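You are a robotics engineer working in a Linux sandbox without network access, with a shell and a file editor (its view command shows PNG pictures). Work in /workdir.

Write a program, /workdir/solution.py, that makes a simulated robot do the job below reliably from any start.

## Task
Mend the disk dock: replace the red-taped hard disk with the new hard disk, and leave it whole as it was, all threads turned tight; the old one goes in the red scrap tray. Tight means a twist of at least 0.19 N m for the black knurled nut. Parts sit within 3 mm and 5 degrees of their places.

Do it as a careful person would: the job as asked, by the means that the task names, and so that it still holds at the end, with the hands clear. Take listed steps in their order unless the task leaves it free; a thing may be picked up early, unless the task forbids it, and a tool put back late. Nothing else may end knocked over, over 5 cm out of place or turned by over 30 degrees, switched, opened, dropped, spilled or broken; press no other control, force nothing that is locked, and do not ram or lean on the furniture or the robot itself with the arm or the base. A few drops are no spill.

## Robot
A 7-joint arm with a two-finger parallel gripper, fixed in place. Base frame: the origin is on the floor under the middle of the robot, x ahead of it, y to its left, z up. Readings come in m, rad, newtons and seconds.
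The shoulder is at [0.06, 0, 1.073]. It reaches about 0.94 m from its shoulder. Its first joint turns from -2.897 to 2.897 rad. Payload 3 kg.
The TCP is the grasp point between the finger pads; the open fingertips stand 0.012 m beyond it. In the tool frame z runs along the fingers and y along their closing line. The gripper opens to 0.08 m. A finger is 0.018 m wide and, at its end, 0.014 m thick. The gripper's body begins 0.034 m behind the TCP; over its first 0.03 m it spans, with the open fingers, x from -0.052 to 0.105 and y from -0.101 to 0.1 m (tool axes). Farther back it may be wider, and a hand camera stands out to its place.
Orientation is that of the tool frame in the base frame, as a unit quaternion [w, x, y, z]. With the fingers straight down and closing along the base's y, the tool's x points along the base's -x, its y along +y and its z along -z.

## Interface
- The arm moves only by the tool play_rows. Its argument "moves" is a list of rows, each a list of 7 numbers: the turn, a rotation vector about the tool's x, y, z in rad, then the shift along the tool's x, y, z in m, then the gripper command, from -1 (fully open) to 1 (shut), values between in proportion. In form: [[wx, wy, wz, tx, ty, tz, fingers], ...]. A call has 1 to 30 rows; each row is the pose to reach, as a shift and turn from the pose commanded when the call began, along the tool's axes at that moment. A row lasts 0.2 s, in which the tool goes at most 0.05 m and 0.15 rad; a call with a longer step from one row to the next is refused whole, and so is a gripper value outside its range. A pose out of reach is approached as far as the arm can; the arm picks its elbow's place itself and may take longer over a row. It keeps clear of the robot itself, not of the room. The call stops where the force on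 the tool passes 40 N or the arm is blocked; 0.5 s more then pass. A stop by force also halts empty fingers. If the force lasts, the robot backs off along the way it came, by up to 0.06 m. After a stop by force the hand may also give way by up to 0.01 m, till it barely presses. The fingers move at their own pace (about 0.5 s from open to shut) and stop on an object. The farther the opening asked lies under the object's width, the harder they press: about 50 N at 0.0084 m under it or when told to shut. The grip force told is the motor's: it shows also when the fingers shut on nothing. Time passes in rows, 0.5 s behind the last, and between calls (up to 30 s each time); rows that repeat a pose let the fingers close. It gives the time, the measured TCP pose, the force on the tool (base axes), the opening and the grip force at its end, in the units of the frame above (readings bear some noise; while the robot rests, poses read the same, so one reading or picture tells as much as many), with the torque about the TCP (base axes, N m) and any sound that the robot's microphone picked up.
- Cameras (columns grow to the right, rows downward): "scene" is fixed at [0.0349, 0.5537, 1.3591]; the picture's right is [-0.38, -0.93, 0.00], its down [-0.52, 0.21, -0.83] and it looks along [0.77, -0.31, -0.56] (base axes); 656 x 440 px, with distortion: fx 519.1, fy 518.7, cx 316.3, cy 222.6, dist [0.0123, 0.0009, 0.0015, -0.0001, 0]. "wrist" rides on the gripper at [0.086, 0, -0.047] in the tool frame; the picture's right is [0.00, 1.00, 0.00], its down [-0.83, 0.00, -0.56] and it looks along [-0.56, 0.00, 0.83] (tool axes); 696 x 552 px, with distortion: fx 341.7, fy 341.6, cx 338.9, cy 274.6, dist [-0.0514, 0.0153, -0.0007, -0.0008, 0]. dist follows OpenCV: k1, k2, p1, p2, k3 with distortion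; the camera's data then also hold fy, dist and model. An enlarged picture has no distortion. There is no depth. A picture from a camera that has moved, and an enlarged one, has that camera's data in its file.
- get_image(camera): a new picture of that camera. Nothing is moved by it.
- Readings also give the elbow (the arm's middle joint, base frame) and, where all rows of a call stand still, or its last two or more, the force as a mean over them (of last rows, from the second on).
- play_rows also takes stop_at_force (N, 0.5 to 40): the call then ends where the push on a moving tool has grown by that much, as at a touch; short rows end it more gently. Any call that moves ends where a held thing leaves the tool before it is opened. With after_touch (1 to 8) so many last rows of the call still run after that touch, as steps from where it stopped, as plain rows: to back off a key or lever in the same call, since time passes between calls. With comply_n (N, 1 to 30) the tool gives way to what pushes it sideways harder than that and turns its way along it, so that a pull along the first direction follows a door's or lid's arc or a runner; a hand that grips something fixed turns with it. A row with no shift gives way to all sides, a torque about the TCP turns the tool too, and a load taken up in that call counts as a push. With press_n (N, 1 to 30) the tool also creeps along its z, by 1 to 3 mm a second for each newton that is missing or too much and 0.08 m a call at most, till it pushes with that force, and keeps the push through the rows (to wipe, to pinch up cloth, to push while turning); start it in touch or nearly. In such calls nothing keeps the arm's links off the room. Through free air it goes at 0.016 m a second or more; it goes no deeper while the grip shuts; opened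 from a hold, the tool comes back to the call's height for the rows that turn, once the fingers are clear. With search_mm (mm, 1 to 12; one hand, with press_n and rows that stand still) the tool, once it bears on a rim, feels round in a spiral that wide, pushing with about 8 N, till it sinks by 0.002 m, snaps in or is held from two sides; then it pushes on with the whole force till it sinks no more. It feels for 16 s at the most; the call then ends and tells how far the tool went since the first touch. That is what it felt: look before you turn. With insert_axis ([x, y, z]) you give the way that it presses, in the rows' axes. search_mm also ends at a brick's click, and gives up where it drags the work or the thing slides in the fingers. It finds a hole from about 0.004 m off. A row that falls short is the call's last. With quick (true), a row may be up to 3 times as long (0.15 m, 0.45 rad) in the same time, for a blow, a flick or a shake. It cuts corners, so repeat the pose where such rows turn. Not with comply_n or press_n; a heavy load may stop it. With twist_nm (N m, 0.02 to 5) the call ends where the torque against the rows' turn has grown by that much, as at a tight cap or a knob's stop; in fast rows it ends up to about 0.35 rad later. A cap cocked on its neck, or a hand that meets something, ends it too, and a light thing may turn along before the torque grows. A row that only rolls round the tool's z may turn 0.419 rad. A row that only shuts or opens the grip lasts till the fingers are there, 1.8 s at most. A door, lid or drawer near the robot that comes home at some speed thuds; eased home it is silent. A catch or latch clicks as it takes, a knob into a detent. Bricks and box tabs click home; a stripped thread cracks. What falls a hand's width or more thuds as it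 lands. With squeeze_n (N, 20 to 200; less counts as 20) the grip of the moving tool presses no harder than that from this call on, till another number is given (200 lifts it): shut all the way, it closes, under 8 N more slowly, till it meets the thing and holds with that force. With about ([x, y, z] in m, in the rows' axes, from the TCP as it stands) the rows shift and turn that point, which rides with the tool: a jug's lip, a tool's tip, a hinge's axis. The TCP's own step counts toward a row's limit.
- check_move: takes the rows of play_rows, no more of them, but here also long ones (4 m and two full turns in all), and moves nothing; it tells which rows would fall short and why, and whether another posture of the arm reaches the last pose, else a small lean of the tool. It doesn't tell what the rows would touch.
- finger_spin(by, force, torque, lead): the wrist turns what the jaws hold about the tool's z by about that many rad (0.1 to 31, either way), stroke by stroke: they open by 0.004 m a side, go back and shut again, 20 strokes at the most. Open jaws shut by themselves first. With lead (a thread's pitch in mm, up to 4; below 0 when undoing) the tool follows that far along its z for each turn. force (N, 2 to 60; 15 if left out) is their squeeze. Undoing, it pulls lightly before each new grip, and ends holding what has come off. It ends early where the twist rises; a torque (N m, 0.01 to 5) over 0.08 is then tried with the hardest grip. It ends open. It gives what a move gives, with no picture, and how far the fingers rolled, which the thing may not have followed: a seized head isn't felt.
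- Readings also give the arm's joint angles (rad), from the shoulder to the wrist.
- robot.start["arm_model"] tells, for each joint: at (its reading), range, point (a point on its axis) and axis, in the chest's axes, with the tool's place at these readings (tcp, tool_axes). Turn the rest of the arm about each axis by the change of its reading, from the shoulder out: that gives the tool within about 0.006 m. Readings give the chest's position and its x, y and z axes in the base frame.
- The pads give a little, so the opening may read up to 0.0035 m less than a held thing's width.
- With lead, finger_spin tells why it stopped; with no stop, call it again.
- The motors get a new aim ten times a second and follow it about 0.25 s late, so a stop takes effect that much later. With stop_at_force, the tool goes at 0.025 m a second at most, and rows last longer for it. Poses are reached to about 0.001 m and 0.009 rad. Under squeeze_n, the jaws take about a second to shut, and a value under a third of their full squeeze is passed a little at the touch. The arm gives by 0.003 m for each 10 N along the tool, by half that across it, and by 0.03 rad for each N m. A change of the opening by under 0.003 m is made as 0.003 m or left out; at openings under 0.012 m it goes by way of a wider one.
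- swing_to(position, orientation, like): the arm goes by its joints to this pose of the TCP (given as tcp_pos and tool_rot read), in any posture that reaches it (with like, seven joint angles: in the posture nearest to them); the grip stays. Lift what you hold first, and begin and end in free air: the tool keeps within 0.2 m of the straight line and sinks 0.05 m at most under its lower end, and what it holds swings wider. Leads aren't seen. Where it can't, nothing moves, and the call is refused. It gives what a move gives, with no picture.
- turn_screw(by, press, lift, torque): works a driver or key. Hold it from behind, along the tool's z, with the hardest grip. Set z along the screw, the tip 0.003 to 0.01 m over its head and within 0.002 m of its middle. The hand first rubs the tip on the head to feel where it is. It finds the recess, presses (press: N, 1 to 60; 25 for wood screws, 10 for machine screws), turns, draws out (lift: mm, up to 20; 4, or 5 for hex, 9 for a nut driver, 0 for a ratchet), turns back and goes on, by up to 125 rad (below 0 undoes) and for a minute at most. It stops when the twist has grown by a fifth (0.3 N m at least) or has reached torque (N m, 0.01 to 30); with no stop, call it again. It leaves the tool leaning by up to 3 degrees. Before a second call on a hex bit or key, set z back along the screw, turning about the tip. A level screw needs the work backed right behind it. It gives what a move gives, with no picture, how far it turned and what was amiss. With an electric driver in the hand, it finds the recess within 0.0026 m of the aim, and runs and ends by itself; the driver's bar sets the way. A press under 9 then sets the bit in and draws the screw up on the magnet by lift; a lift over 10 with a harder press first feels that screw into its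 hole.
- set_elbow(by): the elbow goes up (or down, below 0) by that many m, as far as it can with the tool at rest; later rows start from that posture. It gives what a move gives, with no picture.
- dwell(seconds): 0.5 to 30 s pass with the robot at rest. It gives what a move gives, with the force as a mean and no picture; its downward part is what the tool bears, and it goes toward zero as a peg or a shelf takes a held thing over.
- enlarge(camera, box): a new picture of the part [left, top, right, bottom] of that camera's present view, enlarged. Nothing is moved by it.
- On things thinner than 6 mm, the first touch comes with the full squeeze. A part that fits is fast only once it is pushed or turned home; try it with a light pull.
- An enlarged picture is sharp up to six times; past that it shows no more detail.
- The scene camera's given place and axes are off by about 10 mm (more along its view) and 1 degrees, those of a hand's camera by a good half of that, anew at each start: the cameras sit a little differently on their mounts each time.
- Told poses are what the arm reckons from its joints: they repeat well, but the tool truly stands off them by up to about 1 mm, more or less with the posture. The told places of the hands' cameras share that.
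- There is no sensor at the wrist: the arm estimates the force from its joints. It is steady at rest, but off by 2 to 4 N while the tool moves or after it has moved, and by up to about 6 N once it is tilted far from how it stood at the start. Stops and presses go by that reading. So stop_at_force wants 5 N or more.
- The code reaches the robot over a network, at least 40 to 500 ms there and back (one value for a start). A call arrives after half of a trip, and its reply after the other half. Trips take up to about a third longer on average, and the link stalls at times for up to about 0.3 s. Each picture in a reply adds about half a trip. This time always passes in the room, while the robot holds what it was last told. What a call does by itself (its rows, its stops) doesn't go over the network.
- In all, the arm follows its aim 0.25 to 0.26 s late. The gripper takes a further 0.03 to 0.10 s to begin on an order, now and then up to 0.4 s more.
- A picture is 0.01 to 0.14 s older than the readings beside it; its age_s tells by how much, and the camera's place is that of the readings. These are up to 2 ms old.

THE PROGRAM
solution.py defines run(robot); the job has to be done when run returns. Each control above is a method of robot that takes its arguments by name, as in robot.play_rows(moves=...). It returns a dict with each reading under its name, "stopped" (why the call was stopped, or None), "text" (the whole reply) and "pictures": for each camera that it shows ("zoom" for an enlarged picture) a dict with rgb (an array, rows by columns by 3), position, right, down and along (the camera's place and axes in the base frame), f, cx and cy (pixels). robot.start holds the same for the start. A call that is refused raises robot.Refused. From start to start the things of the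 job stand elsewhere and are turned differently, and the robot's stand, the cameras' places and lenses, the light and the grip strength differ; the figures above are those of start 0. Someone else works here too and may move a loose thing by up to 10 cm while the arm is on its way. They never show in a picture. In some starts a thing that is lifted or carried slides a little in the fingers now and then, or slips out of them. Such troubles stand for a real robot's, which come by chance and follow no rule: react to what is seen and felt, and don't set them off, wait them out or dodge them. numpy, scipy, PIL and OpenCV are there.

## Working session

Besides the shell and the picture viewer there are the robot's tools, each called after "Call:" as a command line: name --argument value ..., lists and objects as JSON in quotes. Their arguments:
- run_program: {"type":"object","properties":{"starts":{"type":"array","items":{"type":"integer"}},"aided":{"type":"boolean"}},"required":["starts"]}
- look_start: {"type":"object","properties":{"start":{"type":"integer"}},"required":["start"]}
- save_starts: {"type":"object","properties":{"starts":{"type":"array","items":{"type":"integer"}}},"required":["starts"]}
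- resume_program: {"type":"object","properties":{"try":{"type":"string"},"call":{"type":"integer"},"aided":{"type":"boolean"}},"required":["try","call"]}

Start 0 reads:
time_s: 0.0
tcp_pos: [0.3662, 0.1786, 1.0908]
tool_rot: [0.0, -0.001, 1.0, 0.0]
ft_force: [0.6, 0.1, -0.3]
wrist_torque: [-0.04, 0.06, -0.06]
finger_gap: 0.08
grasp_force: 0.0
joint angles: [0.52, -0.627, 0.007, 2.613, 0.003, 1.155, 0.524]
elbow: [-0.0431, -0.0578, 1.3768]
chest position: [-0.0001, -0.0001, 1.0731]
chest axes: [[1.0, 0.0004, 0.0], [-0.0004, 1.0, 0.0], [0.0, 0.0, 1.0]]
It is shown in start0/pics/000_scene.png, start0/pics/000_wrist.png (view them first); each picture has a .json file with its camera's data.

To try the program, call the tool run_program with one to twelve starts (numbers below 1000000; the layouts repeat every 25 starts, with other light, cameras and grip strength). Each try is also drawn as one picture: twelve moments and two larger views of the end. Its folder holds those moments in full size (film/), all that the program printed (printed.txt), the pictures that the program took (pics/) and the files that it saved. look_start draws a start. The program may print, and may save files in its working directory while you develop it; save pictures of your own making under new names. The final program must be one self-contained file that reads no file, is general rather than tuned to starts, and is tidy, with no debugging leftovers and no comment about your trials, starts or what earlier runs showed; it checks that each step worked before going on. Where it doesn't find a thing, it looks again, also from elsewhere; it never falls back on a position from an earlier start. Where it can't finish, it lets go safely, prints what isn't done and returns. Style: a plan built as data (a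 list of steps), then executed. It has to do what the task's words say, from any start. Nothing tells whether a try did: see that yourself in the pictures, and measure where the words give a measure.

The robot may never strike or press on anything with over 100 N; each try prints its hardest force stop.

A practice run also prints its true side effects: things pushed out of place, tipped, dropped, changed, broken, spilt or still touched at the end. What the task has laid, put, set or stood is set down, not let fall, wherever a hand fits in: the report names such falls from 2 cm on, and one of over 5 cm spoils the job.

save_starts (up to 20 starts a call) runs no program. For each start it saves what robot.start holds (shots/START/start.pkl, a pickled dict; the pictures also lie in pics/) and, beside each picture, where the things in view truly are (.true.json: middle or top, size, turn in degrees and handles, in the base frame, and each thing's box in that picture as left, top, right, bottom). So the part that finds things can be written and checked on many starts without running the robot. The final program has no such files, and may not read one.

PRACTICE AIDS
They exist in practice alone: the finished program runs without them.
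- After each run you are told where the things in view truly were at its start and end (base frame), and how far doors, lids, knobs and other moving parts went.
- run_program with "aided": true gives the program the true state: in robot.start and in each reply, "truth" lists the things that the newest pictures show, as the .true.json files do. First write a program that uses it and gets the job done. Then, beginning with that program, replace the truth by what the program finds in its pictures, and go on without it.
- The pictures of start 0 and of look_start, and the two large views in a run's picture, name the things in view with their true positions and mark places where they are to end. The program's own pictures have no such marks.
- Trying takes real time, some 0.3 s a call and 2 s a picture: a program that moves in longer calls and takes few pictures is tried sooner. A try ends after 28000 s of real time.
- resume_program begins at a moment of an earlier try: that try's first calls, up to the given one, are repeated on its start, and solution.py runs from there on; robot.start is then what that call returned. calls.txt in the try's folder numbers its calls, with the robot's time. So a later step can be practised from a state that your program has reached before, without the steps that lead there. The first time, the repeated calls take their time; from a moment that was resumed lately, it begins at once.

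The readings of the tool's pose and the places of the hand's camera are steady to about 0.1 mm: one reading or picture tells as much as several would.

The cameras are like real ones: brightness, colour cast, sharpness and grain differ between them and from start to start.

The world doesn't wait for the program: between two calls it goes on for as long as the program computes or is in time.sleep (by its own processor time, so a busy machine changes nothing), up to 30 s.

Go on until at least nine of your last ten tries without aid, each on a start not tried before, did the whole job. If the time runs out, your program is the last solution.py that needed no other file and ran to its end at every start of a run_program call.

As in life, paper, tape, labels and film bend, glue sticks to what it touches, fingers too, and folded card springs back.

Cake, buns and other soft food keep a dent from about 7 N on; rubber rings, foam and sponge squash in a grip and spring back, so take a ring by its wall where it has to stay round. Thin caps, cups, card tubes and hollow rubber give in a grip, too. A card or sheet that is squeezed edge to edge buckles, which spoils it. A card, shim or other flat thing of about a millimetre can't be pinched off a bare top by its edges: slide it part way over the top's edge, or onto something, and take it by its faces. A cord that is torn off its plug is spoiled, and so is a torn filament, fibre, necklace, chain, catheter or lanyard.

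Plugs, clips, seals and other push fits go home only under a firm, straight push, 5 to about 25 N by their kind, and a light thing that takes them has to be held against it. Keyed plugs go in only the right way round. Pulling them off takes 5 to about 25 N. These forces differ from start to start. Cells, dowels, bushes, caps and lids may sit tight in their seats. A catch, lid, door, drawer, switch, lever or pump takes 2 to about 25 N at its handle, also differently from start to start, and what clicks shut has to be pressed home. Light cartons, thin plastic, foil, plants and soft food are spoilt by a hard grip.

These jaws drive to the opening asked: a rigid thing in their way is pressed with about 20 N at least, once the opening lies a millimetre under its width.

```bash
cd /workdir; ls -laR . | head -50; cat start0/pics/*.json; nproc; free -g; python3 -c "import cv2, numpy, scipy; print(cv2.__version__, numpy.__version__, scipy.__version__)"
```

```text
.:
total 16
drwxr-xr-x  4 agent agent 4096 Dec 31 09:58 .
drwxr-xr-x 22 root  root  4096 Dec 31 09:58 ..
drwxr-xr-x  2 agent agent 4096 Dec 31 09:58 pics
drwxr-xr-x  3 agent agent 4096 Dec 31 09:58 start0

./pics:
total 8
drwxr-xr-x 2 agent agent 4096 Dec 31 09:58 .
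drwxr-xr-x 4 agent agent 4096 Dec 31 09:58 ..

./start0:
total 12
drwxr-xr-x 3 agent agent 4096 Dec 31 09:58 .
drwxr-xr-x 4 agent agent 4096 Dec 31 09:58 ..
drwxr-xr-x 2 agent agent 4096 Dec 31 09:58 pics

./start0/pics:
total 804
drwxr-xr-x 2 agent agent   4096 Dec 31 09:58 .
drwxr-xr-x 3 agent agent   4096 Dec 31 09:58 ..
-rw-r--r-- 1 agent agent    276 Jan  1  1970 000_scene.json
-rw-r--r-- 1 agent agent 339952 Jan  1  1970 000_scene.png
-rw-r--r-- 1 agent agent    273 Jan  1  1970 000_wrist.json
-rw-r--r-- 1 agent agent 464956 Jan  1  1970 000_wrist.png
{"position": [0.0349, 0.5537, 1.3591], "right": [-0.3771, -0.9262, 0.0], "down": [-0.5214, 0.2123, -0.8265], "along": [0.7655, -0.3116, -0.563], "f": 519.1, "cx": 316.3, "cy": 222.6, "fy": 518.7, "dist": [0.0123, 0.0009, 0.0015, -0.0001, 0], "model": "radial", "age_s": 0.026}{"position": [0.2818, 0.1795, 1.138], "right": [-0.0024, 1.0, 0.001], "down": [0.8258, 0.0014, 0.5641], "along": [0.5641, 0.0021, -0.8258], "f": 341.7, "cx": 338.9, "cy": 274.6, "fy": 341.6, "dist": [-0.0514, 0.0153, -0.0007, -0.0008, 0], "model": "radial", "age_s": 0.022}2
               total        used        free      shared  buff/cache   available
Mem:               3           0           3           0           0           3
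Swap:              0           0           0
4.12.0 2.3.5 1.16.1
```

View /workdir/start0/pics/000_scene.png

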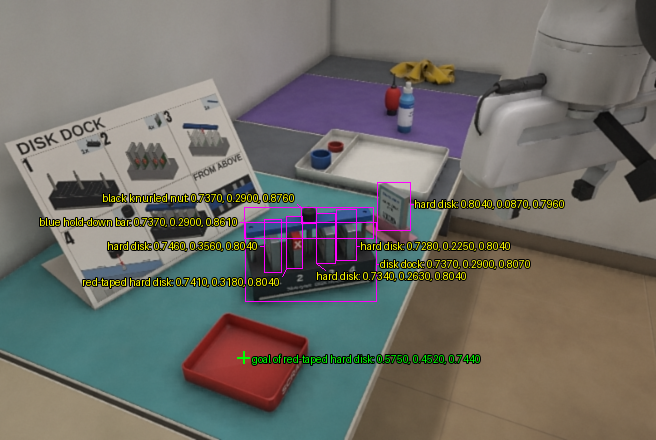

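View /workdir/start0/pics/000_wrist.png

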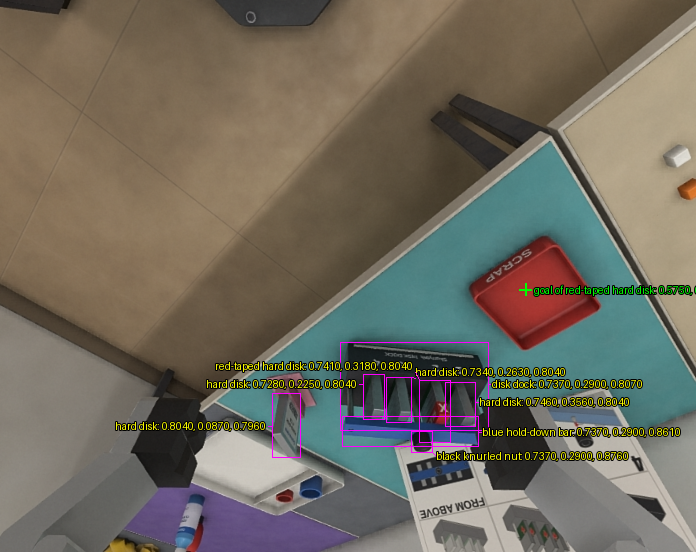

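Call:
save_starts --starts '[0,1,2,3,4,5,6,7,8,9,10,11]'

```text
shots/0: start.pkl, pics/000_scene.true.json, pics/000_wrist.true.json
shots/1: start.pkl, pics/000_scene.true.json, pics/000_wrist.true.json
shots/2: start.pkl, pics/000_scene.true.json, pics/000_wrist.true.json
shots/3: start.pkl, pics/000_scene.true.json, pics/000_wrist.true.json
shots/4: start.pkl, pics/000_scene.true.json, pics/000_wrist.true.json
shots/5: start.pkl, pics/000_scene.true.json, pics/000_wrist.true.json
shots/6: start.pkl, pics/000_scene.true.json, pics/000_wrist.true.json
shots/7: start.pkl, pics/000_scene.true.json, pics/000_wrist.true.json
shots/8: start.pkl, pics/000_scene.true.json, pics/000_wrist.true.json
shots/9: start.pkl, pics/000_scene.true.json, pics/000_wrist.true.json
shots/10: start.pkl, pics/000_scene.true.json, pics/000_wrist.true.json
shots/11: start.pkl, pics/000_scene.true.json, pics/000_wrist.true.json
```

Call:
look_start --start 1

```text
time_s: 0.0
tcp_pos: [0.0558, 0.5139, 1.1297]
tool_rot: [0.0, 0.0, 1.0, 0.0]
ft_force: [0.0, -0.1, 0.0]
wrist_torque: [0.0, 0.0, 0.0]
finger_gap: 0.08
grasp_force: 0.1
joint angles: [1.031, -0.162, 0.518, 2.075, 0.086, 1.208, 1.513]
elbow: [0.035, 0.038, 1.3961]
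chest position: [0.0001, 0.0001, 1.0729]
chest axes: [[1.0, 0.0, 0.0], [0.0, 1.0, 0.0], [0.0, 0.0, 1.0]]
pictures: runs/002_start1/pics/000_scene.png, runs/002_start1/pics/000_wrist.png
```

```bash
cd /workdir; ls -R shots/0 runs; cat shots/0/pics/000_scene.true.json; echo; cat shots/0/pics/000_wrist.true.json; python3 -c "
import pickle
d=pickle.load(open('shots/0/start.pkl','rb'))
for k,v in d.items():
    if k=='pictures':
        for c,p in v.items(): print(c,{a:(b if a!='rgb' else b.shape) for a,b in p.items()})
    else: print(k,v)
"
```

```text
runs:
002_start1

runs/002_start1:
pics

runs/002_start1/pics:
000_scene.json
000_scene.png
000_wrist.json
000_wrist.png

shots/0:
pics
start.pkl

shots/0/pics:
000_scene.json
000_scene.png
000_scene.true.json
000_wrist.json
000_wrist.png
000_wrist.true.json
{"time_s": 0.0, "things": [{"name": "disk dock", "centre": [0.737, 0.29, 0.807], "size": [0.22, 0.092, 0.135], "yaw": -98.0, "tilt": 0, "foot_top_z": [0.74, 0.875], "box": [245, 222, 376, 301]}, {"name": "blue hold-down bar", "centre": [0.737, 0.29, 0.861], "size": [0.22, 0.028, 0.012], "yaw": -98.0, "tilt": 0, "foot_top_z": [0.855, 0.867], "box": [244, 207, 373, 238]}, {"name": "hard disk", "centre": [0.746, 0.356, 0.804], "size": [0.015, 0.07, 0.1], "yaw": -98.0, "tilt": 0, "foot_top_z": [0.754, 0.854], "box": [264, 219, 281, 272]}, {"name": "hard disk", "centre": [0.804, 0.087, 0.796], "size": [0.015, 0.07, 0.1], "yaw": -75.0, "tilt": 0, "foot_top_z": [0.746, 0.846], "box": [377, 182, 410, 230]}, {"name": "hard disk", "centre": [0.734, 0.263, 0.804], "size": [0.015, 0.07, 0.1], "yaw": -98.0, "tilt": 0, "foot_top_z": [0.754, 0.854], "box": [316, 213, 335, 263]}, {"name": "hard disk", "centre": [0.728, 0.225, 0.804], "size": [0.015, 0.07, 0.1], "yaw": -98.0, "tilt":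 0, "foot_top_z": [0.754, 0.854], "box": [336, 209, 356, 260]}, {"name": "black knurled nut", "centre": [0.737, 0.29, 0.876], "size": [0.025, 0.025, 0.018], "yaw": -98.0, "tilt": 0, "foot_top_z": [0.867, 0.885], "box": [301, 207, 316, 223]}, {"name": "red-taped hard disk", "centre": [0.741, 0.318, 0.804], "size": [0.015, 0.07, 0.1], "yaw": -98.0, "tilt": 0, "foot_top_z": [0.754, 0.854], "box": [286, 216, 302, 268]}, {"name": "red scrap tray", "top": [0.575, 0.452, 0.744], "size": [0.116, 0.14], "yaw": -45.0}]}
{"time_s": 0.0, "things": [{"name": "disk dock", "centre": [0.737, 0.29, 0.807], "size": [0.22, 0.092, 0.135], "yaw": -98.0, "tilt": 0, "foot_top_z": [0.74, 0.875], "box": [340, 342, 488, 430]}, {"name": "blue hold-down bar", "centre": [0.737, 0.29, 0.861], "size": [0.22, 0.028, 0.012], "yaw": -98.0, "tilt": 0, "foot_top_z": [0.855, 0.867], "box": [342, 416, 478, 446]}, {"name": "hard disk", "centre": [0.746, 0.356, 0.804], "size": [0.015, 0.07, 0.1], "yaw": -98.0, "tilt": 0, "foot_top_z": [0.754, 0.854], "box": [445, 382, 475, 426]}, {"name": "hard disk", "centre": [0.804, 0.087, 0.796], "size": [0.015, 0.07, 0.1], "yaw": -75.0, "tilt": 0, "foot_top_z": [0.746, 0.846], "box": [272, 393, 300, 457]}, {"name": "hard disk", "centre": [0.734, 0.263, 0.804], "size": [0.015, 0.07, 0.1], "yaw": -98.0, "tilt": 0, "foot_top_z": [0.754, 0.854], "box": [386, 377, 411, 422]}, {"name": "hard disk", "centre": [0.728, 0.225, 0.804], "size": [0.015, 0.07, 0.1], "yaw": -98.0, "tilt": 0, "foot_top_z": [0.754, 0.854], "box": [363, 374, 384, 419]}, {"name": "black knurled nut", "centre": [0.737, 0.29, 0.876], "size": [0.025, 0.025, 0.018], "yaw": -98.0, "tilt": 0, "foot_top_z": [0.867, 0.885], "box": [411, 431, 432, 452]}, {"name": "red-taped hard disk", "centre": [0.741, 0.318, 0.804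], "size": [0.015, 0.07, 0.1], "yaw": -98.0, "tilt": 0, "foot_top_z": [0.754, 0.854], "box": [419, 380, 450, 442]}, {"name": "red scrap tray", "top": [0.575, 0.452, 0.744], "size": [0.116, 0.14], "yaw": -45.0}]}stopped None
text time_s: 0.0
tcp_pos: [0.3662, 0.1786, 1.0908]
tool_rot: [0.0, -0.001, 1.0, 0.0]
ft_force: [0.6, 0.1, -0.3]
wrist_torque: [-0.04, 0.06, -0.06]
finger_gap: 0.08
grasp_force: 0.0
joint angles: [0.52, -0.627, 0.007, 2.613, 0.003, 1.155, 0.524]
elbow: [-0.0431, -0.0578, 1.3768]
chest position: [-0.0001, -0.0001, 1.0731]
chest axes: [[1.0, 0.0004, 0.0], [-0.0004, 1.0, 0.0], [0.0, 0.0, 1.0]]
time_s 0.0
tcp_pos [0.3662, 0.1786, 1.0908]
tool_rot [0.0, -0.001, 1.0, 0.0]
ft_force [0.6, 0.1, -0.3]
wrist_torque [-0.04, 0.06, -0.06]
finger_gap 0.08
grasp_force 0.0
joint angles [0.52, -0.627, 0.007, 2.613, 0.003, 1.155, 0.524]
elbow [-0.0431, -0.0578, 1.3768]
chest position [-0.0001, -0.0001, 1.0731]
chest axes [[1.0, 0.0004, 0.0], [-0.0004, 1.0, 0.0], [0.0, 0.0, 1.0]]
scene {'position': array([0.0349, 0.5537, 1.3591]), 'right': array([-0.3771, -0.9262,  0.    ]), 'down': array([-0.5214,  0.2123, -0.8265]), 'along': array([ 0.7655, -0.3116, -0.563 ]), 'f': 519.1, 'cx': 316.3, 'cy': 222.6, 'fy': 518.7, 'dist': array([ 0.0123,  0.0009,  0.0015, -0.0001,  0.    ]), 'model': 'radial', 'age_s': 0.026, 'rgb': (440, 656, 3)}
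wrist {'position': array([0.2818, 0.1795, 1.138 ]), 'right': array([-0.0024,  1.    ,  0.001 ]), 'down': array([0.8258, 0.0014, 0.5641]), 'along': array([ 0.5641,  0.0021, -0.8258]), 'f': 341.7, 'cx': 338.9, 'cy': 274.6, 'fy': 341.6, 'dist': array([-0.0514,  0.0153, -0.0007, -0.0008,  0.    ]), 'model': 'radial', 'age_s': 0.022, 'rgb': (552, 696, 3)}
arm_model {'at': [0.52081, -0.6257, 0.00663, 2.61206, 0.00349, 1.15471, 0.5236], 'range': [[-2.86234, 2.86234], [-1.72788, 1.72788], [-2.86234, 2.86234], [0.10472, 3.03687], [-2.86234, 2.86234], [-0.57596, 3.12414], [-3.64774, 2.07694]], 'point': [[0.06, 0.0, 0.0], [0.06, 0.0, 0.0], [-0.1006, -0.0921, 0.2561], [-0.0428, -0.0583, 0.3044], [0.2899, 0.1345, 0.2249], [0.2899, 0.1345, 0.2249], [0.3662, 0.1786, 0.1179]], 'axis': [[0.0, 0.0, 1.0], [-0.4975, 0.8674, 0.0], [-0.5081, -0.2914, 0.8105], [-0.5022, 0.8647, -0.0039], [0.7919, 0.4581, -0.4037], [-0.501, 0.8655, -0.0006], [0.0008, -0.0003, -1.0]], 'slides': [False, False, False, False, False, False, False], 'tcp': [0.3663, 0.1786, 0.0179], 'tool_axes': [[-1.0, -0.0011, -0.0008], [-0.0011, 1.0, -0.0003], [0.0008, -0.0003, -1.0]]}
```

Call:
save_starts --starts '[12,13,14,15,16,17,18,19,20,21,22,23,24]'

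```text
shots/12: start.pkl, pics/000_scene.true.json, pics/000_wrist.true.json
shots/13: start.pkl, pics/000_scene.true.json, pics/000_wrist.true.json
shots/14: start.pkl, pics/000_scene.true.json, pics/000_wrist.true.json
shots/15: start.pkl, pics/000_scene.true.json, pics/000_wrist.true.json
shots/16: start.pkl, pics/000_scene.true.json, pics/000_wrist.true.json
shots/17: start.pkl, pics/000_scene.true.json, pics/000_wrist.true.json
shots/18: start.pkl, pics/000_scene.true.json, pics/000_wrist.true.json
shots/19: start.pkl, pics/000_scene.true.json, pics/000_wrist.true.json
shots/20: start.pkl, pics/000_scene.true.json, pics/000_wrist.true.json
shots/21: start.pkl, pics/000_scene.true.json, pics/000_wrist.true.json
shots/22: start.pkl, pics/000_scene.true.json, pics/000_wrist.true.json
shots/23: start.pkl, pics/000_scene.true.json, pics/000_wrist.true.json
shots/24: start.pkl, pics/000_scene.true.json, pics/000_wrist.true.json
```

View /workdir/runs/002_start1/pics/000_scene.png

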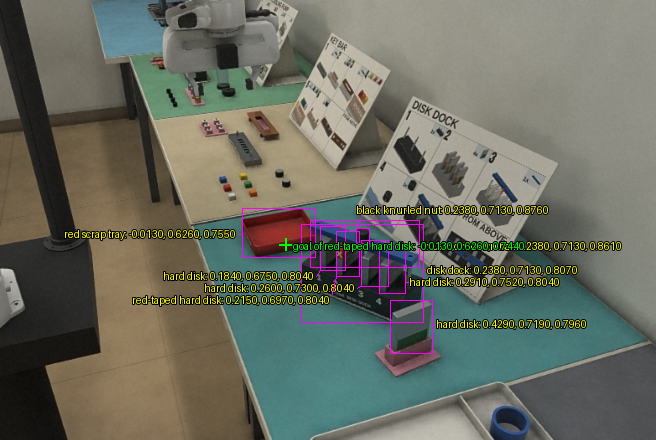

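```bash
cd /workdir; cat > /tmp/summ.py <<'E'
import json,pickle,numpy as np
for s in range(25):
    d=pickle.load(open(f'shots/{s}/start.pkl','rb'))
    th={}
    for c in ['scene','wrist']:
        for t in json.load(open(f'shots/{s}/pics/000_{c}.true.json'))['things']:
            key=(t['name'],tuple(t.get('centre',t.get('top'))))
            th.setdefault(key,[t,[]])[1].append(c[0] if 'box' in t else '-')
    print('start',s,'tcp',d['tcp_pos'],d['tool_rot'],'cam',d['pictures']['scene']['position'],d['pictures']['scene']['rgb'].shape,d['pictures']['wrist']['rgb'].shape, d['pictures']['wrist']['f'], 'chest',d['chest position'])
    for (n,c),(t,cs) in sorted(th.items()):
        if n=='hard disk' and c[2]>0.8 and s>1: continue
        print('    ',n,c,t['size'],t['yaw'],t.get('foot_top_z'),''.join(cs), 'r=%.3f'%np.hypot(c[0]-0.06,c[1]), 'az=%.0f'%np.degrees(np.arctan2(c[1],c[0]-0.06)))
E
python3 /tmp/summ.py
```

```text
start 0 tcp [0.3662, 0.1786, 1.0908] [0.0, -0.001, 1.0, 0.0] cam [0.0349 0.5537 1.3591] (440, 656, 3) (552, 696, 3) 341.7 chest [-0.0001, -0.0001, 1.0731]
     black knurled nut (0.737, 0.29, 0.876) [0.025, 0.025, 0.018] -98.0 [0.867, 0.885] sw r=0.736 az=23
     blue hold-down bar (0.737, 0.29, 0.861) [0.22, 0.028, 0.012] -98.0 [0.855, 0.867] sw r=0.736 az=23
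     disk dock (0.737, 0.29, 0.807) [0.22, 0.092, 0.135] -98.0 [0.74, 0.875] sw r=0.736 az=23
     hard disk (0.728, 0.225, 0.804) [0.015, 0.07, 0.1] -98.0 [0.754, 0.854] sw r=0.705 az=19
     hard disk (0.734, 0.263, 0.804) [0.015, 0.07, 0.1] -98.0 [0.754, 0.854] sw r=0.723 az=21
     hard disk (0.746, 0.356, 0.804) [0.015, 0.07, 0.1] -98.0 [0.754, 0.854] sw r=0.773 az=27
     hard disk (0.804, 0.087, 0.796) [0.015, 0.07, 0.1] -75.0 [0.746, 0.846] sw r=0.749 az=7
     red scrap tray (0.575, 0.452, 0.744) [0.116, 0.14] -45.0 None -- r=0.685 az=41
     red-taped hard disk (0.741, 0.318, 0.804) [0.015, 0.07, 0.1] -98.0 [0.754, 0.854] sw r=0.752 az=25
start 1 tcp [0.0558, 0.5139, 1.1297] [0.0, 0.0, 1.0, 0.0] cam [1.1146 0.3037 1.4873] (440, 656, 3) (552, 696, 3) 341.7 chest [0.0001, 0.0001, 1.0729]
     black knurled nut (0.238, 0.713, 0.876) [0.025, 0.025, 0.018] 36.0 [0.867, 0.885] sw r=0.735 az=76
     blue hold-down bar (0.238, 0.713, 0.861) [0.22, 0.028, 0.012] 36.0 [0.855, 0.867] sw r=0.735 az=76
     disk dock (0.238, 0.713, 0.807) [0.22, 0.092, 0.135] 36.0 [0.74, 0.875] sw r=0.735 az=76
     hard disk (0.184, 0.675, 0.804) [0.015, 0.07, 0.1] 36.0 [0.754, 0.854] sw r=0.686 az=80
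     hard disk (0.26, 0.73, 0.804) [0.015, 0.07, 0.1] 36.0 [0.754, 0.854] sw r=0.757 az=75
     hard disk (0.291, 0.752, 0.804) [0.015, 0.07, 0.1] 36.0 [0.754, 0.854] sw r=0.787 az=73
     hard disk (0.429, 0.719, 0.796) [0.015, 0.07, 0.1] 9.0 [0.746, 0.846] sw r=0.808 az=63
     red scrap tray (-0.013, 0.626, 0.744) [0.116, 0.14] 0.0 None -- r=0.630 az=97
     red scrap tray (-0.013, 0.626, 0.755) [0.125, 0.15, 0.03] 0.0 [0.74, 0.77] sw r=0.630 az=97
     red-taped hard disk (0.215, 0.697, 0.804) [0.015, 0.07, 0.1] 36.0 [0.754, 0.854] sw r=0.714 az=77
start 2 tcp [0.0053, 0.4079, 1.1223] [-0.001, -0.001, 1.0, 0.001] cam [0.7438 0.2419 1.453 ] (440, 656, 3) (552, 696, 3) 341.7 chest [0.0, -0.0001, 1.073]
     black knurled nut (0.277, 0.682, 0.876) [0.025, 0.025, 0.018] 18.0 [0.867, 0.885] sw r=0.716 az=72
     blue hold-down bar (0.277, 0.682, 0.861) [0.22, 0.028, 0.012] 18.0 [0.855, 0.867] sw r=0.716 az=72
     disk dock (0.277, 0.682, 0.807) [0.22, 0.092, 0.135] 18.0 [0.74, 0.875] sw r=0.716 az=72
     hard disk (0.488, 0.658, 0.796) [0.015, 0.07, 0.1] 17.0 [0.746, 0.846] sw r=0.785 az=57
     red scrap tray (0.037, 0.676, 0.744) [0.116, 0.14] 0.0 None -- r=0.676 az=92
     red-taped hard disk (0.25, 0.674, 0.804) [0.015, 0.07, 0.1] 18.0 [0.754, 0.854] sw r=0.700 az=74
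start 3 tcp [0.5324, 0.1526, 1.1281] [0.0, 0.0, 1.0, 0.0] cam [ 0.6937 -0.3245  1.3516] (440, 656, 3) (552, 696, 3) 341.7 chest [0.0001, 0.0, 1.0729]
     black knurled nut (0.61, 0.381, 0.876) [0.025, 0.025, 0.018] -30.0 [0.867, 0.885] sw r=0.669 az=35
     blue hold-down bar (0.61, 0.381, 0.861) [0.22, 0.028, 0.012] -30.0 [0.855, 0.867] sw r=0.669 az=35
     disk dock (0.61, 0.381, 0.807) [0.22, 0.092, 0.135] -30.0 [0.74, 0.875] sw r=0.669 az=35
     disk holder (0.751, 0.251, 0.756) [0.064, 0.096, 0.033] -60.0 [0.74, 0.773] sw r=0.735 az=20
     hard disk (0.751, 0.251, 0.796) [0.015, 0.07, 0.1] -60.0 [0.746, 0.846] sw r=0.735 az=20
     red scrap tray (0.433, 0.523, 0.744) [0.116, 0.14] -45.0 None -- r=0.642 az=55
     red-taped hard disk (0.585, 0.395, 0.804) [0.015, 0.07, 0.1] -30.0 [0.754, 0.854] sw r=0.657 az=37
start 4 tcp [0.3398, 0.2694, 1.1089] [0.001, 0.001, 1.0, 0.001] cam [-0.0851  0.7105  1.384 ] (440, 656, 3) (552, 696, 3) 341.7 chest [0.0001, 0.0001, 1.0728]
     black knurled nut (0.61, 0.444, 0.876) [0.025, 0.025, 0.018] -95.0 [0.867, 0.885] sw r=0.707 az=39
     blue hold-down bar (0.61, 0.444, 0.861) [0.22, 0.028, 0.012] -95.0 [0.855, 0.867] sw r=0.707 az=39
     disk dock (0.61, 0.444, 0.807) [0.22, 0.092, 0.135] -95.0 [0.74, 0.875] sw r=0.707 az=39
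     hard disk (0.735, 0.324, 0.796) [0.015, 0.07, 0.1] -56.0 [0.746, 0.846] sw r=0.749 az=26
     red scrap tray (0.398, 0.558, 0.744) [0.116, 0.14] -45.0 None -- r=0.652 az=59
     red-taped hard disk (0.613, 0.471, 0.804) [0.015, 0.07, 0.1] -95.0 [0.754, 0.854] sw r=0.726 az=40
start 5 tcp [0.4117, 0.2458, 1.074] [0.001, 0.0, 1.0, 0.0] cam [-0.2673  0.2839  1.5935] (440, 656, 3) (552, 696, 3) 341.7 chest [-0.0, -0.0, 1.073]
     black knurled nut (0.267, 0.718, 0.876) [0.025, 0.025, 0.018] -27.0 [0.867, 0.885] s- r=0.747 az=74
     blue hold-down bar (0.267, 0.718, 0.861) [0.22, 0.028, 0.012] -27.0 [0.855, 0.867] s- r=0.747 az=74
     disk dock (0.267, 0.718, 0.807) [0.22, 0.092, 0.135] -27.0 [0.74, 0.875] s- r=0.747 az=74
     hard disk (0.445, 0.703, 0.796) [0.015, 0.07, 0.1] 1.0 [0.746, 0.846] s- r=0.802 az=61
     red scrap tray (0.037, 0.726, 0.744) [0.116, 0.14] 0.0 None -- r=0.726 az=92
     red-taped hard disk (0.242, 0.73, 0.804) [0.015, 0.07, 0.1] -27.0 [0.754, 0.854] s- r=0.752 az=76
start 6 tcp [0.1782, 0.4407, 1.1187] [0.0, 0.0, 1.0, 0.0] cam [0.7776 0.1844 1.3482] (440, 656, 3) (552, 696, 3) 341.7 chest [0.0001, -0.0, 1.0731]
     black knurled nut (0.287, 0.665, 0.876) [0.025, 0.025, 0.018] 45.0 [0.867, 0.885] sw r=0.703 az=71
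     blue hold-down bar (0.287, 0.665, 0.861) [0.22, 0.028, 0.012] 45.0 [0.855, 0.867] sw r=0.703 az=71
     disk dock (0.287, 0.665, 0.807) [0.22, 0.092, 0.135] 45.0 [0.74, 0.875] sw r=0.703 az=71
     hard disk (0.48, 0.746, 0.796) [0.015, 0.07, 0.1] -6.0 [0.746, 0.846] sw r=0.856 az=61
     red scrap tray (0.037, 0.676, 0.744) [0.116, 0.14] 0.0 None -- r=0.676 az=92
     red-taped hard disk (0.267, 0.645, 0.804) [0.015, 0.07, 0.1] 45.0 [0.754, 0.854] sw r=0.677 az=72
start 7 tcp [0.1443, 0.5111, 1.112] [0.0, -0.001, 1.0, 0.0] cam [-0.4364  0.4523  1.3875] (440, 656, 3) (552, 696, 3) 341.7 chest [0.0, -0.0001, 1.0731]
     black knurled nut (0.19, 0.77, 0.876) [0.025, 0.025, 0.018] -20.0 [0.867, 0.885] sw r=0.781 az=80
     blue hold-down bar (0.19, 0.77, 0.861) [0.22, 0.028, 0.012] -20.0 [0.855, 0.867] sw r=0.781 az=80
     disk dock (0.19, 0.77, 0.807) [0.22, 0.092, 0.135] -20.0 [0.74, 0.875] sw r=0.781 az=80
     hard disk (0.368, 0.821, 0.796) [0.015, 0.07, 0.1] 6.0 [0.746, 0.846] sw r=0.877 az=69
     red scrap tray (-0.013, 0.726, 0.744) [0.116, 0.14] 0.0 None -- r=0.730 az=96
     red-taped hard disk (0.164, 0.78, 0.804) [0.015, 0.07, 0.1] -20.0 [0.754, 0.854] sw r=0.787 az=82
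start 8 tcp [-0.17, 0.3735, 1.1459] [0.0, 0.0, 1.0, 0.0] cam [0.6382 0.4074 1.6653] (440, 656, 3) (552, 696, 3) 341.7 chest [0.0001, -0.0001, 1.0729]
     black knurled nut (0.209, 0.671, 0.876) [0.025, 0.025, 0.018] 34.0 [0.867, 0.885] s- r=0.687 az=77
     blue hold-down bar (0.209, 0.671, 0.861) [0.22, 0.028, 0.012] 34.0 [0.855, 0.867] sw r=0.687 az=77
     disk dock (0.209, 0.671, 0.807) [0.22, 0.092, 0.135] 34.0 [0.74, 0.875] sw r=0.687 az=77
     hard disk (0.439, 0.699, 0.796) [0.015, 0.07, 0.1] -36.0 [0.746, 0.846] s- r=0.795 az=62
     red scrap tray (-0.013, 0.676, 0.744) [0.116, 0.14] 0.0 None -- r=0.680 az=96
     red-taped hard disk (0.185, 0.656, 0.804) [0.015, 0.07, 0.1] 34.0 [0.754, 0.854] sw r=0.668 az=79
start 9 tcp [0.0924, 0.4187, 1.079] [0.0, 0.0, 1.0, -0.001] cam [ 0.3456 -0.3064  1.4437] (440, 656, 3) (552, 696, 3) 341.7 chest [0.0001, -0.0001, 1.073]
     black knurled nut (0.615, 0.353, 0.876) [0.025, 0.025, 0.018] -55.0 [0.867, 0.885] sw r=0.658 az=32
     blue hold-down bar (0.615, 0.353, 0.861) [0.22, 0.028, 0.012] -55.0 [0.855, 0.867] sw r=0.658 az=32
     disk dock (0.615, 0.353, 0.807) [0.22, 0.092, 0.135] -55.0 [0.74, 0.875] sw r=0.658 az=32
     hard disk (0.85, 0.319, 0.796) [0.015, 0.07, 0.1] -71.0 [0.746, 0.846] sw r=0.852 az=22
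     red scrap tray (0.469, 0.558, 0.744) [0.116, 0.14] -45.0 None -- r=0.692 az=54
     red-taped hard disk (0.599, 0.376, 0.804) [0.015, 0.07, 0.1] -55.0 [0.754, 0.854] sw r=0.657 az=35
start 10 tcp [0.1631, 0.5113, 1.0811] [0.0, 0.0, 1.0, 0.0] cam [ 0.266  -0.3057  1.595 ] (440, 656, 3) (552, 696, 3) 341.7 chest [-0.0001, -0.0, 1.073]
     black knurled nut (0.281, 0.642, 0.876) [0.025, 0.025, 0.018] -24.0 [0.867, 0.885] sw r=0.679 az=71
     blue hold-down bar (0.281, 0.642, 0.861) [0.22, 0.028, 0.012] -24.0 [0.855, 0.867] sw r=0.679 az=71
     disk dock (0.281, 0.642, 0.807) [0.22, 0.092, 0.135] -24.0 [0.74, 0.875] sw r=0.679 az=71
     disk holder (0.387, 0.435, 0.756) [0.064, 0.096, 0.033] -15.0 [0.74, 0.773] sw r=0.544 az=53
     hard disk (0.387, 0.435, 0.796) [0.015, 0.07, 0.1] -15.0 [0.746, 0.846] sw r=0.544 az=53
     red scrap tray (0.151, 0.805, 0.744) [0.116, 0.14] -45.0 None -- r=0.810 az=84
     red scrap tray (0.151, 0.805, 0.755) [0.125, 0.15, 0.03] -45.0 [0.74, 0.77] sw r=0.810 az=84
     red-taped hard disk (0.255, 0.653, 0.804) [0.015, 0.07, 0.1] -24.0 [0.754, 0.854] sw r=0.681 az=73
start 11 tcp [0.419, 0.3004, 1.0944] [0.0, 0.0, 1.0, 0.0] cam [1.0112 0.2934 1.4561] (440, 656, 3) (552, 696, 3) 341.7 chest [0.0001, 0.0001, 1.0729]
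     black knurled nut (0.423, 0.637, 0.876) [0.025, 0.025, 0.018] 78.0 [0.867, 0.885] s- r=0.733 az=60
     blue hold-down bar (0.423, 0.637, 0.861) [0.22, 0.028, 0.012] 78.0 [0.855, 0.867] sw r=0.733 az=60
     disk dock (0.423, 0.637, 0.807) [0.22, 0.092, 0.135] 78.0 [0.74, 0.875] sw r=0.733 az=60
     hard disk (0.592, 0.599, 0.796) [0.015, 0.07, 0.1] -10.0 [0.746, 0.846] sw r=0.801 az=48
     red scrap tray (0.187, 0.626, 0.744) [0.116, 0.14] 0.0 None -- r=0.639 az=79
     red-taped hard disk (0.418, 0.61, 0.804) [0.015, 0.07, 0.1] 78.0 [0.754, 0.854] sw r=0.707 az=60
start 12 tcp [-0.1347, 0.3654, 1.1462] [0.0, 0.0, 1.0, 0.001] cam [0.6367 0.0388 1.3867] (440, 656, 3) (552, 696, 3) 341.7 chest [0.0, -0.0001, 1.073]
     black knurled nut (0.197, 0.747, 0.876) [0.025, 0.025, 0.018] 32.0 [0.867, 0.885] sw r=0.759 az=80
     blue hold-down bar (0.197, 0.747, 0.861) [0.22, 0.028, 0.012] 32.0 [0.855, 0.867] sw r=0.759 az=80
     disk dock (0.197, 0.747, 0.807) [0.22, 0.092, 0.135] 32.0 [0.74, 0.875] sw r=0.759 az=80
     hard disk (0.432, 0.795, 0.796) [0.015, 0.07, 0.1] -31.0 [0.746, 0.846] s- r=0.878 az=65
     red scrap tray (-0.013, 0.726, 0.744) [0.116, 0.14] 0.0 None -- r=0.730 az=96
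     red-taped hard disk (0.174, 0.732, 0.804) [0.015, 0.07, 0.1] 32.0 [0.754, 0.854] sw r=0.741 az=81
start 13 tcp [0.1472, 0.369, 1.0845] [0.0, 0.0, 1.0, 0.0] cam [-0.9116  0.0777  1.7387] (440, 656, 3) (552, 696, 3) 341.7 chest [-0.0, 0.0001, 1.0729]
     black knurled nut (0.331, 0.674, 0.876) [0.025, 0.025, 0.018] -26.0 [0.867, 0.885] sw r=0.726 az=68
     blue hold-down bar (0.331, 0.674, 0.861) [0.22, 0.028, 0.012] -26.0 [0.855, 0.867] sw r=0.726 az=68
     disk dock (0.331, 0.674, 0.807) [0.22, 0.092, 0.135] -26.0 [0.74, 0.875] sw r=0.726 az=68
     hard disk (0.532, 0.576, 0.796) [0.015, 0.07, 0.1] -1.0 [0.746, 0.846] sw r=0.745 az=51
     red scrap tray (0.087, 0.676, 0.744) [0.116, 0.14] 0.0 None -- r=0.677 az=88
     red-taped hard disk (0.306, 0.687, 0.804) [0.015, 0.07, 0.1] -26.0 [0.754, 0.854] sw r=0.730 az=70
start 14 tcp [0.3371, 0.3395, 1.1184] [0.0, 0.0, 1.0, 0.0] cam [-0.4169  0.2799  1.4722] (440, 656, 3) (552, 696, 3) 341.7 chest [0.0001, -0.0003, 1.0731]
     black knurled nut (0.216, 0.736, 0.876) [0.025, 0.025, 0.018] -58.0 [0.867, 0.885] s- r=0.752 az=78
     blue hold-down bar (0.216, 0.736, 0.861) [0.22, 0.028, 0.012] -58.0 [0.855, 0.867] sw r=0.752 az=78
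     disk dock (0.216, 0.736, 0.807) [0.22, 0.092, 0.135] -58.0 [0.74, 0.875] sw r=0.752 az=78
     hard disk (0.374, 0.751, 0.796) [0.015, 0.07, 0.1] 16.0 [0.746, 0.846] sw r=0.814 az=67
     red scrap tray (-0.013, 0.726, 0.744) [0.116, 0.14] 0.0 None -- r=0.730 az=96
     red-taped hard disk (0.201, 0.759, 0.804) [0.015, 0.07, 0.1] -58.0 [0.754, 0.854] s- r=0.772 az=79
start 15 tcp [0.3794, 0.412, 1.0627] [0.001, 0.0, 1.0, 0.0] cam [0.7273 0.435  1.5471] (440, 656, 3) (552, 696, 3) 341.7 chest [0.0, -0.0001, 1.073]
     black knurled nut (0.261, 0.671, 0.876) [0.025, 0.025, 0.018] 31.0 [0.867, 0.885] s- r=0.700 az=73
     blue hold-down bar (0.261, 0.671, 0.861) [0.22, 0.028, 0.012] 31.0 [0.855, 0.867] s- r=0.700 az=73
     disk dock (0.261, 0.671, 0.807) [0.22, 0.092, 0.135] 31.0 [0.74, 0.875] sw r=0.700 az=73
     disk holder (0.454, 0.707, 0.756) [0.064, 0.096, 0.033] 19.0 [0.74, 0.773] sw r=0.809 az=61
     hard disk (0.454, 0.707, 0.796) [0.015, 0.07, 0.1] 19.0 [0.746, 0.846] sw r=0.809 az=61
     red scrap tray (0.037, 0.726, 0.744) [0.116, 0.14] 0.0 None -- r=0.726 az=92
     red-taped hard disk (0.237, 0.657, 0.804) [0.015, 0.07, 0.1] 31.0 [0.754, 0.854] sw r=0.680 az=75
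start 16 tcp [0.4056, 0.1697, 1.1393] [0.0, -0.001, 1.0, -0.001] cam [0.366  0.8647 1.5483] (440, 656, 3) (552, 696, 3) 341.7 chest [-0.0001, -0.0, 1.073]
     black knurled nut (0.556, 0.364, 0.876) [0.025, 0.025, 0.018] -67.0 [0.867, 0.885] sw r=0.615 az=36
     blue hold-down bar (0.556, 0.364, 0.861) [0.22, 0.028, 0.012] -67.0 [0.855, 0.867] sw r=0.615 az=36
     disk dock (0.556, 0.364, 0.807) [0.22, 0.092, 0.135] -67.0 [0.74, 0.875] sw r=0.615 az=36
     disk holder (0.592, 0.181, 0.756) [0.064, 0.096, 0.033] -101.0 [0.74, 0.773] sw r=0.562 az=19
     hard disk (0.592, 0.181, 0.796) [0.015, 0.07, 0.1] -101.0 [0.746, 0.846] sw r=0.562 az=19
     red scrap tray (0.576, 0.563, 0.744) [0.116, 0.14] -90.0 None -- r=0.764 az=47
     red-taped hard disk (0.545, 0.389, 0.804) [0.015, 0.07, 0.1] -67.0 [0.754, 0.854] sw r=0.622 az=39
start 17 tcp [0.1423, 0.4628, 1.1213] [0.0, 0.0, 1.0, 0.0] cam [0.7053 0.3268 1.5314] (440, 656, 3) (552, 696, 3) 341.7 chest [-0.0, -0.0001, 1.073]
     black knurled nut (0.291, 0.685, 0.876) [0.025, 0.025, 0.018] -4.0 [0.867, 0.885] sw r=0.723 az=71
     blue hold-down bar (0.291, 0.685, 0.861) [0.22, 0.028, 0.012] -4.0 [0.855, 0.867] sw r=0.723 az=71
     disk dock (0.291, 0.685, 0.807) [0.22, 0.092, 0.135] -4.0 [0.74, 0.875] sw r=0.723 az=71
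     hard disk (0.542, 0.712, 0.796) [0.015, 0.07, 0.1] -30.0 [0.746, 0.846] sw r=0.860 az=56
     red scrap tray (0.087, 0.726, 0.744) [0.116, 0.14] 0.0 None -- r=0.727 az=88
     red-taped hard disk (0.263, 0.687, 0.804) [0.015, 0.07, 0.1] -4.0 [0.754, 0.854] sw r=0.716 az=74
start 18 tcp [0.1892, 0.505, 1.0794] [0.0, 0.0, 1.0, 0.0] cam [0.4804 0.0682 1.5094] (440, 656, 3) (552, 696, 3) 341.7 chest [-0.0001, 0.0, 1.0729]
     black knurled nut (0.439, 0.605, 0.876) [0.025, 0.025, 0.018] -16.0 [0.867, 0.885] sw r=0.714 az=58
     blue hold-down bar (0.439, 0.605, 0.861) [0.22, 0.028, 0.012] -16.0 [0.855, 0.867] sw r=0.714 az=58
     disk dock (0.439, 0.605, 0.807) [0.22, 0.092, 0.135] -16.0 [0.74, 0.875] sw r=0.714 az=58
     disk holder (0.417, 0.393, 0.756) [0.064, 0.096, 0.033] -37.0 [0.74, 0.773] sw r=0.531 az=48
     hard disk (0.417, 0.393, 0.796) [0.015, 0.07, 0.1] -37.0 [0.746, 0.846] sw r=0.531 az=48
     red scrap tray (0.221, 0.735, 0.744) [0.116, 0.14] -45.0 None -- r=0.752 az=78
     red scrap tray (0.221, 0.735, 0.755) [0.125, 0.15, 0.03] -45.0 [0.74, 0.77] sw r=0.752 az=78
     red-taped hard disk (0.412, 0.612, 0.804) [0.015, 0.07, 0.1] -16.0 [0.754, 0.854] sw r=0.706 az=60
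start 19 tcp [0.3516, 0.4356, 1.0856] [0.0, 0.0, 1.0, 0.0] cam [ 0.2877 -0.2489  1.6229] (440, 656, 3) (552, 696, 3) 341.7 chest [-0.0, -0.0002, 1.0731]
     black knurled nut (0.678, 0.089, 0.876) [0.025, 0.025, 0.018] -72.0 [0.867, 0.885] sw r=0.624 az=8
     blue hold-down bar (0.678, 0.089, 0.861) [0.22, 0.028, 0.012] -72.0 [0.855, 0.867] sw r=0.624 az=8
     disk dock (0.678, 0.089, 0.807) [0.22, 0.092, 0.135] -72.0 [0.74, 0.875] sw r=0.624 az=8
     hard disk (0.775, -0.1, 0.796) [0.015, 0.07, 0.1] -86.0 [0.746, 0.846] sw r=0.722 az=-8
     red scrap tray (0.726, 0.313, 0.744) [0.116, 0.14] -90.0 None -- r=0.736 az=25
     red-taped hard disk (0.67, 0.116, 0.804) [0.015, 0.07, 0.1] -72.0 [0.754, 0.854] sw r=0.621 az=11
start 20 tcp [0.4012, 0.2503, 1.1114] [0.0, 0.001, 1.0, 0.0] cam [1.0254 0.0059 1.6296] (440, 656, 3) (552, 696, 3) 341.7 chest [0.0001, -0.0, 1.0731]
     black knurled nut (0.201, 0.676, 0.876) [0.025, 0.025, 0.018] 15.0 [0.867, 0.885] s- r=0.691 az=78
     blue hold-down bar (0.201, 0.676, 0.861) [0.22, 0.028, 0.012] 15.0 [0.855, 0.867] s- r=0.691 az=78
     disk dock (0.201, 0.676, 0.807) [0.22, 0.092, 0.135] 15.0 [0.74, 0.875] s- r=0.691 az=78
     hard disk (0.434, 0.715, 0.796) [0.015, 0.07, 0.1] -14.0 [0.746, 0.846] sw r=0.807 az=62
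     red scrap tray (-0.013, 0.726, 0.744) [0.116, 0.14] 0.0 None -- r=0.730 az=96
     red-taped hard disk (0.174, 0.669, 0.804) [0.015, 0.07, 0.1] 15.0 [0.754, 0.854] s- r=0.679 az=80
start 21 tcp [-0.1422, 0.5169, 1.048] [0.0, -0.001, 1.0, 0.001] cam [0.7118 0.4698 1.5156] (440, 656, 3) (552, 696, 3) 341.7 chest [-0.0001, 0.0001, 1.0728]
     black knurled nut (0.257, 0.636, 0.876) [0.025, 0.025, 0.018] 16.0 [0.867, 0.885] sw r=0.666 az=73
     black volume knob (-0.2, 0.716, 0.748) [0.022, 0.022, 0.017] 0.0 [0.74, 0.757] sw r=0.762 az=110
     blue hold-down bar (0.257, 0.636, 0.861) [0.22, 0.028, 0.012] 16.0 [0.855, 0.867] sw r=0.666 az=73
     blue keycap (-0.28, 0.566, 0.746) [0.018, 0.018, 0.013] 0.0 [0.74, 0.753] sw r=0.660 az=121
     disk dock (0.257, 0.636, 0.807) [0.22, 0.092, 0.135] 16.0 [0.74, 0.875] sw r=0.666 az=73
     green keycap (-0.23, 0.621, 0.746) [0.018, 0.018, 0.013] 0.0 [0.74, 0.753] sw r=0.685 az=115
     hard disk (0.474, 0.703, 0.796) [0.015, 0.07, 0.1] 16.0 [0.746, 0.846] sw r=0.816 az=60
     orange keycap (-0.18, 0.621, 0.746) [0.018, 0.018, 0.013] 0.0 [0.74, 0.753] sw r=0.666 az=111
     red keycap (-0.23, 0.566, 0.746) [0.018, 0.018, 0.013] 0.0 [0.74, 0.753] sw r=0.636 az=117
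     red scrap tray (0.037, 0.626, 0.744) [0.116, 0.14] 0.0 None -- r=0.626 az=92
     red-taped hard disk (0.23, 0.628, 0.804) [0.015, 0.07, 0.1] 16.0 [0.754, 0.854] sw r=0.651 az=75
     white keycap (-0.18, 0.566, 0.746) [0.018, 0.018, 0.013] 0.0 [0.74, 0.753] sw r=0.615 az=113
     yellow keycap (-0.28, 0.621, 0.746) [0.018, 0.018, 0.013] 0.0 [0.74, 0.753] sw r=0.708 az=119
start 22 tcp [0.3721, 0.031, 1.0786] [0.0, 0.0, 1.0, 0.0] cam [ 0.6508 -0.3898  1.3419] (440, 656, 3) (552, 696, 3) 341.7 chest [-0.0002, 0.0, 1.073]
     black knurled nut (0.632, 0.398, 0.876) [0.025, 0.025, 0.018] -4.0 [0.867, 0.885] sw r=0.697 az=35
     blue hold-down bar (0.632, 0.398, 0.861) [0.22, 0.028, 0.012] -4.0 [0.855, 0.867] sw r=0.697 az=35
     disk dock (0.632, 0.398, 0.807) [0.22, 0.092, 0.135] -4.0 [0.74, 0.875] sw r=0.697 az=35
     hard disk (0.722, 0.181, 0.796) [0.015, 0.07, 0.1] -67.0 [0.746, 0.846] sw r=0.686 az=15
     red scrap tray (0.433, 0.523, 0.744) [0.116, 0.14] -45.0 None -- r=0.642 az=55
     red-taped hard disk (0.605, 0.4, 0.804) [0.015, 0.07, 0.1] -4.0 [0.754, 0.854] sw r=0.676 az=36
start 23 tcp [0.3646, 0.3199, 1.0765] [0.0, 0.0, 1.0, 0.0] cam [ 0.4916 -0.0842  1.4657] (440, 656, 3) (552, 696, 3) 341.7 chest [-0.0, 0.0002, 1.0729]
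     black knurled nut (0.446, 0.654, 0.876) [0.025, 0.025, 0.018] -17.0 [0.867, 0.885] sw r=0.759 az=59
     blue hold-down bar (0.446, 0.654, 0.861) [0.22, 0.028, 0.012] -17.0 [0.855, 0.867] sw r=0.759 az=59
     disk dock (0.446, 0.654, 0.807) [0.22, 0.092, 0.135] -17.0 [0.74, 0.875] sw r=0.759 az=59
     disk holder (0.522, 0.466, 0.756) [0.064, 0.096, 0.033] -30.0 [0.74, 0.773] sw r=0.656 az=45
     hard disk (0.522, 0.466, 0.796) [0.015, 0.07, 0.1] -30.0 [0.746, 0.846] sw r=0.656 az=45
     red scrap tray (0.296, 0.533, 0.744) [0.116, 0.14] 61.0 None -- r=0.583 az=66
     red scrap tray (0.296, 0.533, 0.755) [0.125, 0.15, 0.03] 61.0 [0.74, 0.77] sw r=0.583 az=66
     red-taped hard disk (0.419, 0.662, 0.804) [0.015, 0.07, 0.1] -17.0 [0.754, 0.854] sw r=0.753 az=62
start 24 tcp [0.1886, 0.3467, 1.0839] [0.0, 0.001, 1.0, 0.0] cam [0.7103 0.3743 1.4891] (440, 656, 3) (552, 696, 3) 341.7 chest [-0.0001, 0.0001, 1.0732]
     black knurled nut (0.211, 0.68, 0.876) [0.025, 0.025, 0.018] 18.0 [0.867, 0.885] s- r=0.697 az=77
     blue hold-down bar (0.211, 0.68, 0.861) [0.22, 0.028, 0.012] 18.0 [0.855, 0.867] sw r=0.697 az=77
     disk dock (0.211, 0.68, 0.807) [0.22, 0.092, 0.135] 18.0 [0.74, 0.875] sw r=0.697 az=77
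     hard disk (0.417, 0.683, 0.796) [0.015, 0.07, 0.1] 5.0 [0.746, 0.846] sw r=0.771 az=62
     red scrap tray (-0.013, 0.726, 0.744) [0.116, 0.14] 0.0 None -- r=0.730 az=96
     red-taped hard disk (0.185, 0.672, 0.804) [0.015, 0.07, 0.1] 18.0 [0.754, 0.854] sw r=0.684 az=79
```

```bash
cd /workdir; mkdir -p dev; python3 -c "
import pickle,cv2,numpy as np
for name,rng in (('a',range(0,9)),('b',range(9,18))):
  for c in ['scene','wrist']:
    ims=[cv2.resize(pickle.load(open(f'shots/{s}/start.pkl','rb'))['pictures'][c]['rgb'][:,:,::-1],(640,460)) for s in rng]
    cv2.imwrite(f'dev/m_{c}_{name}.jpg',np.vstack([np.hstack(ims[i*3:i*3+3]) for i in range(3)]))
"
```

```text
(no output)
```

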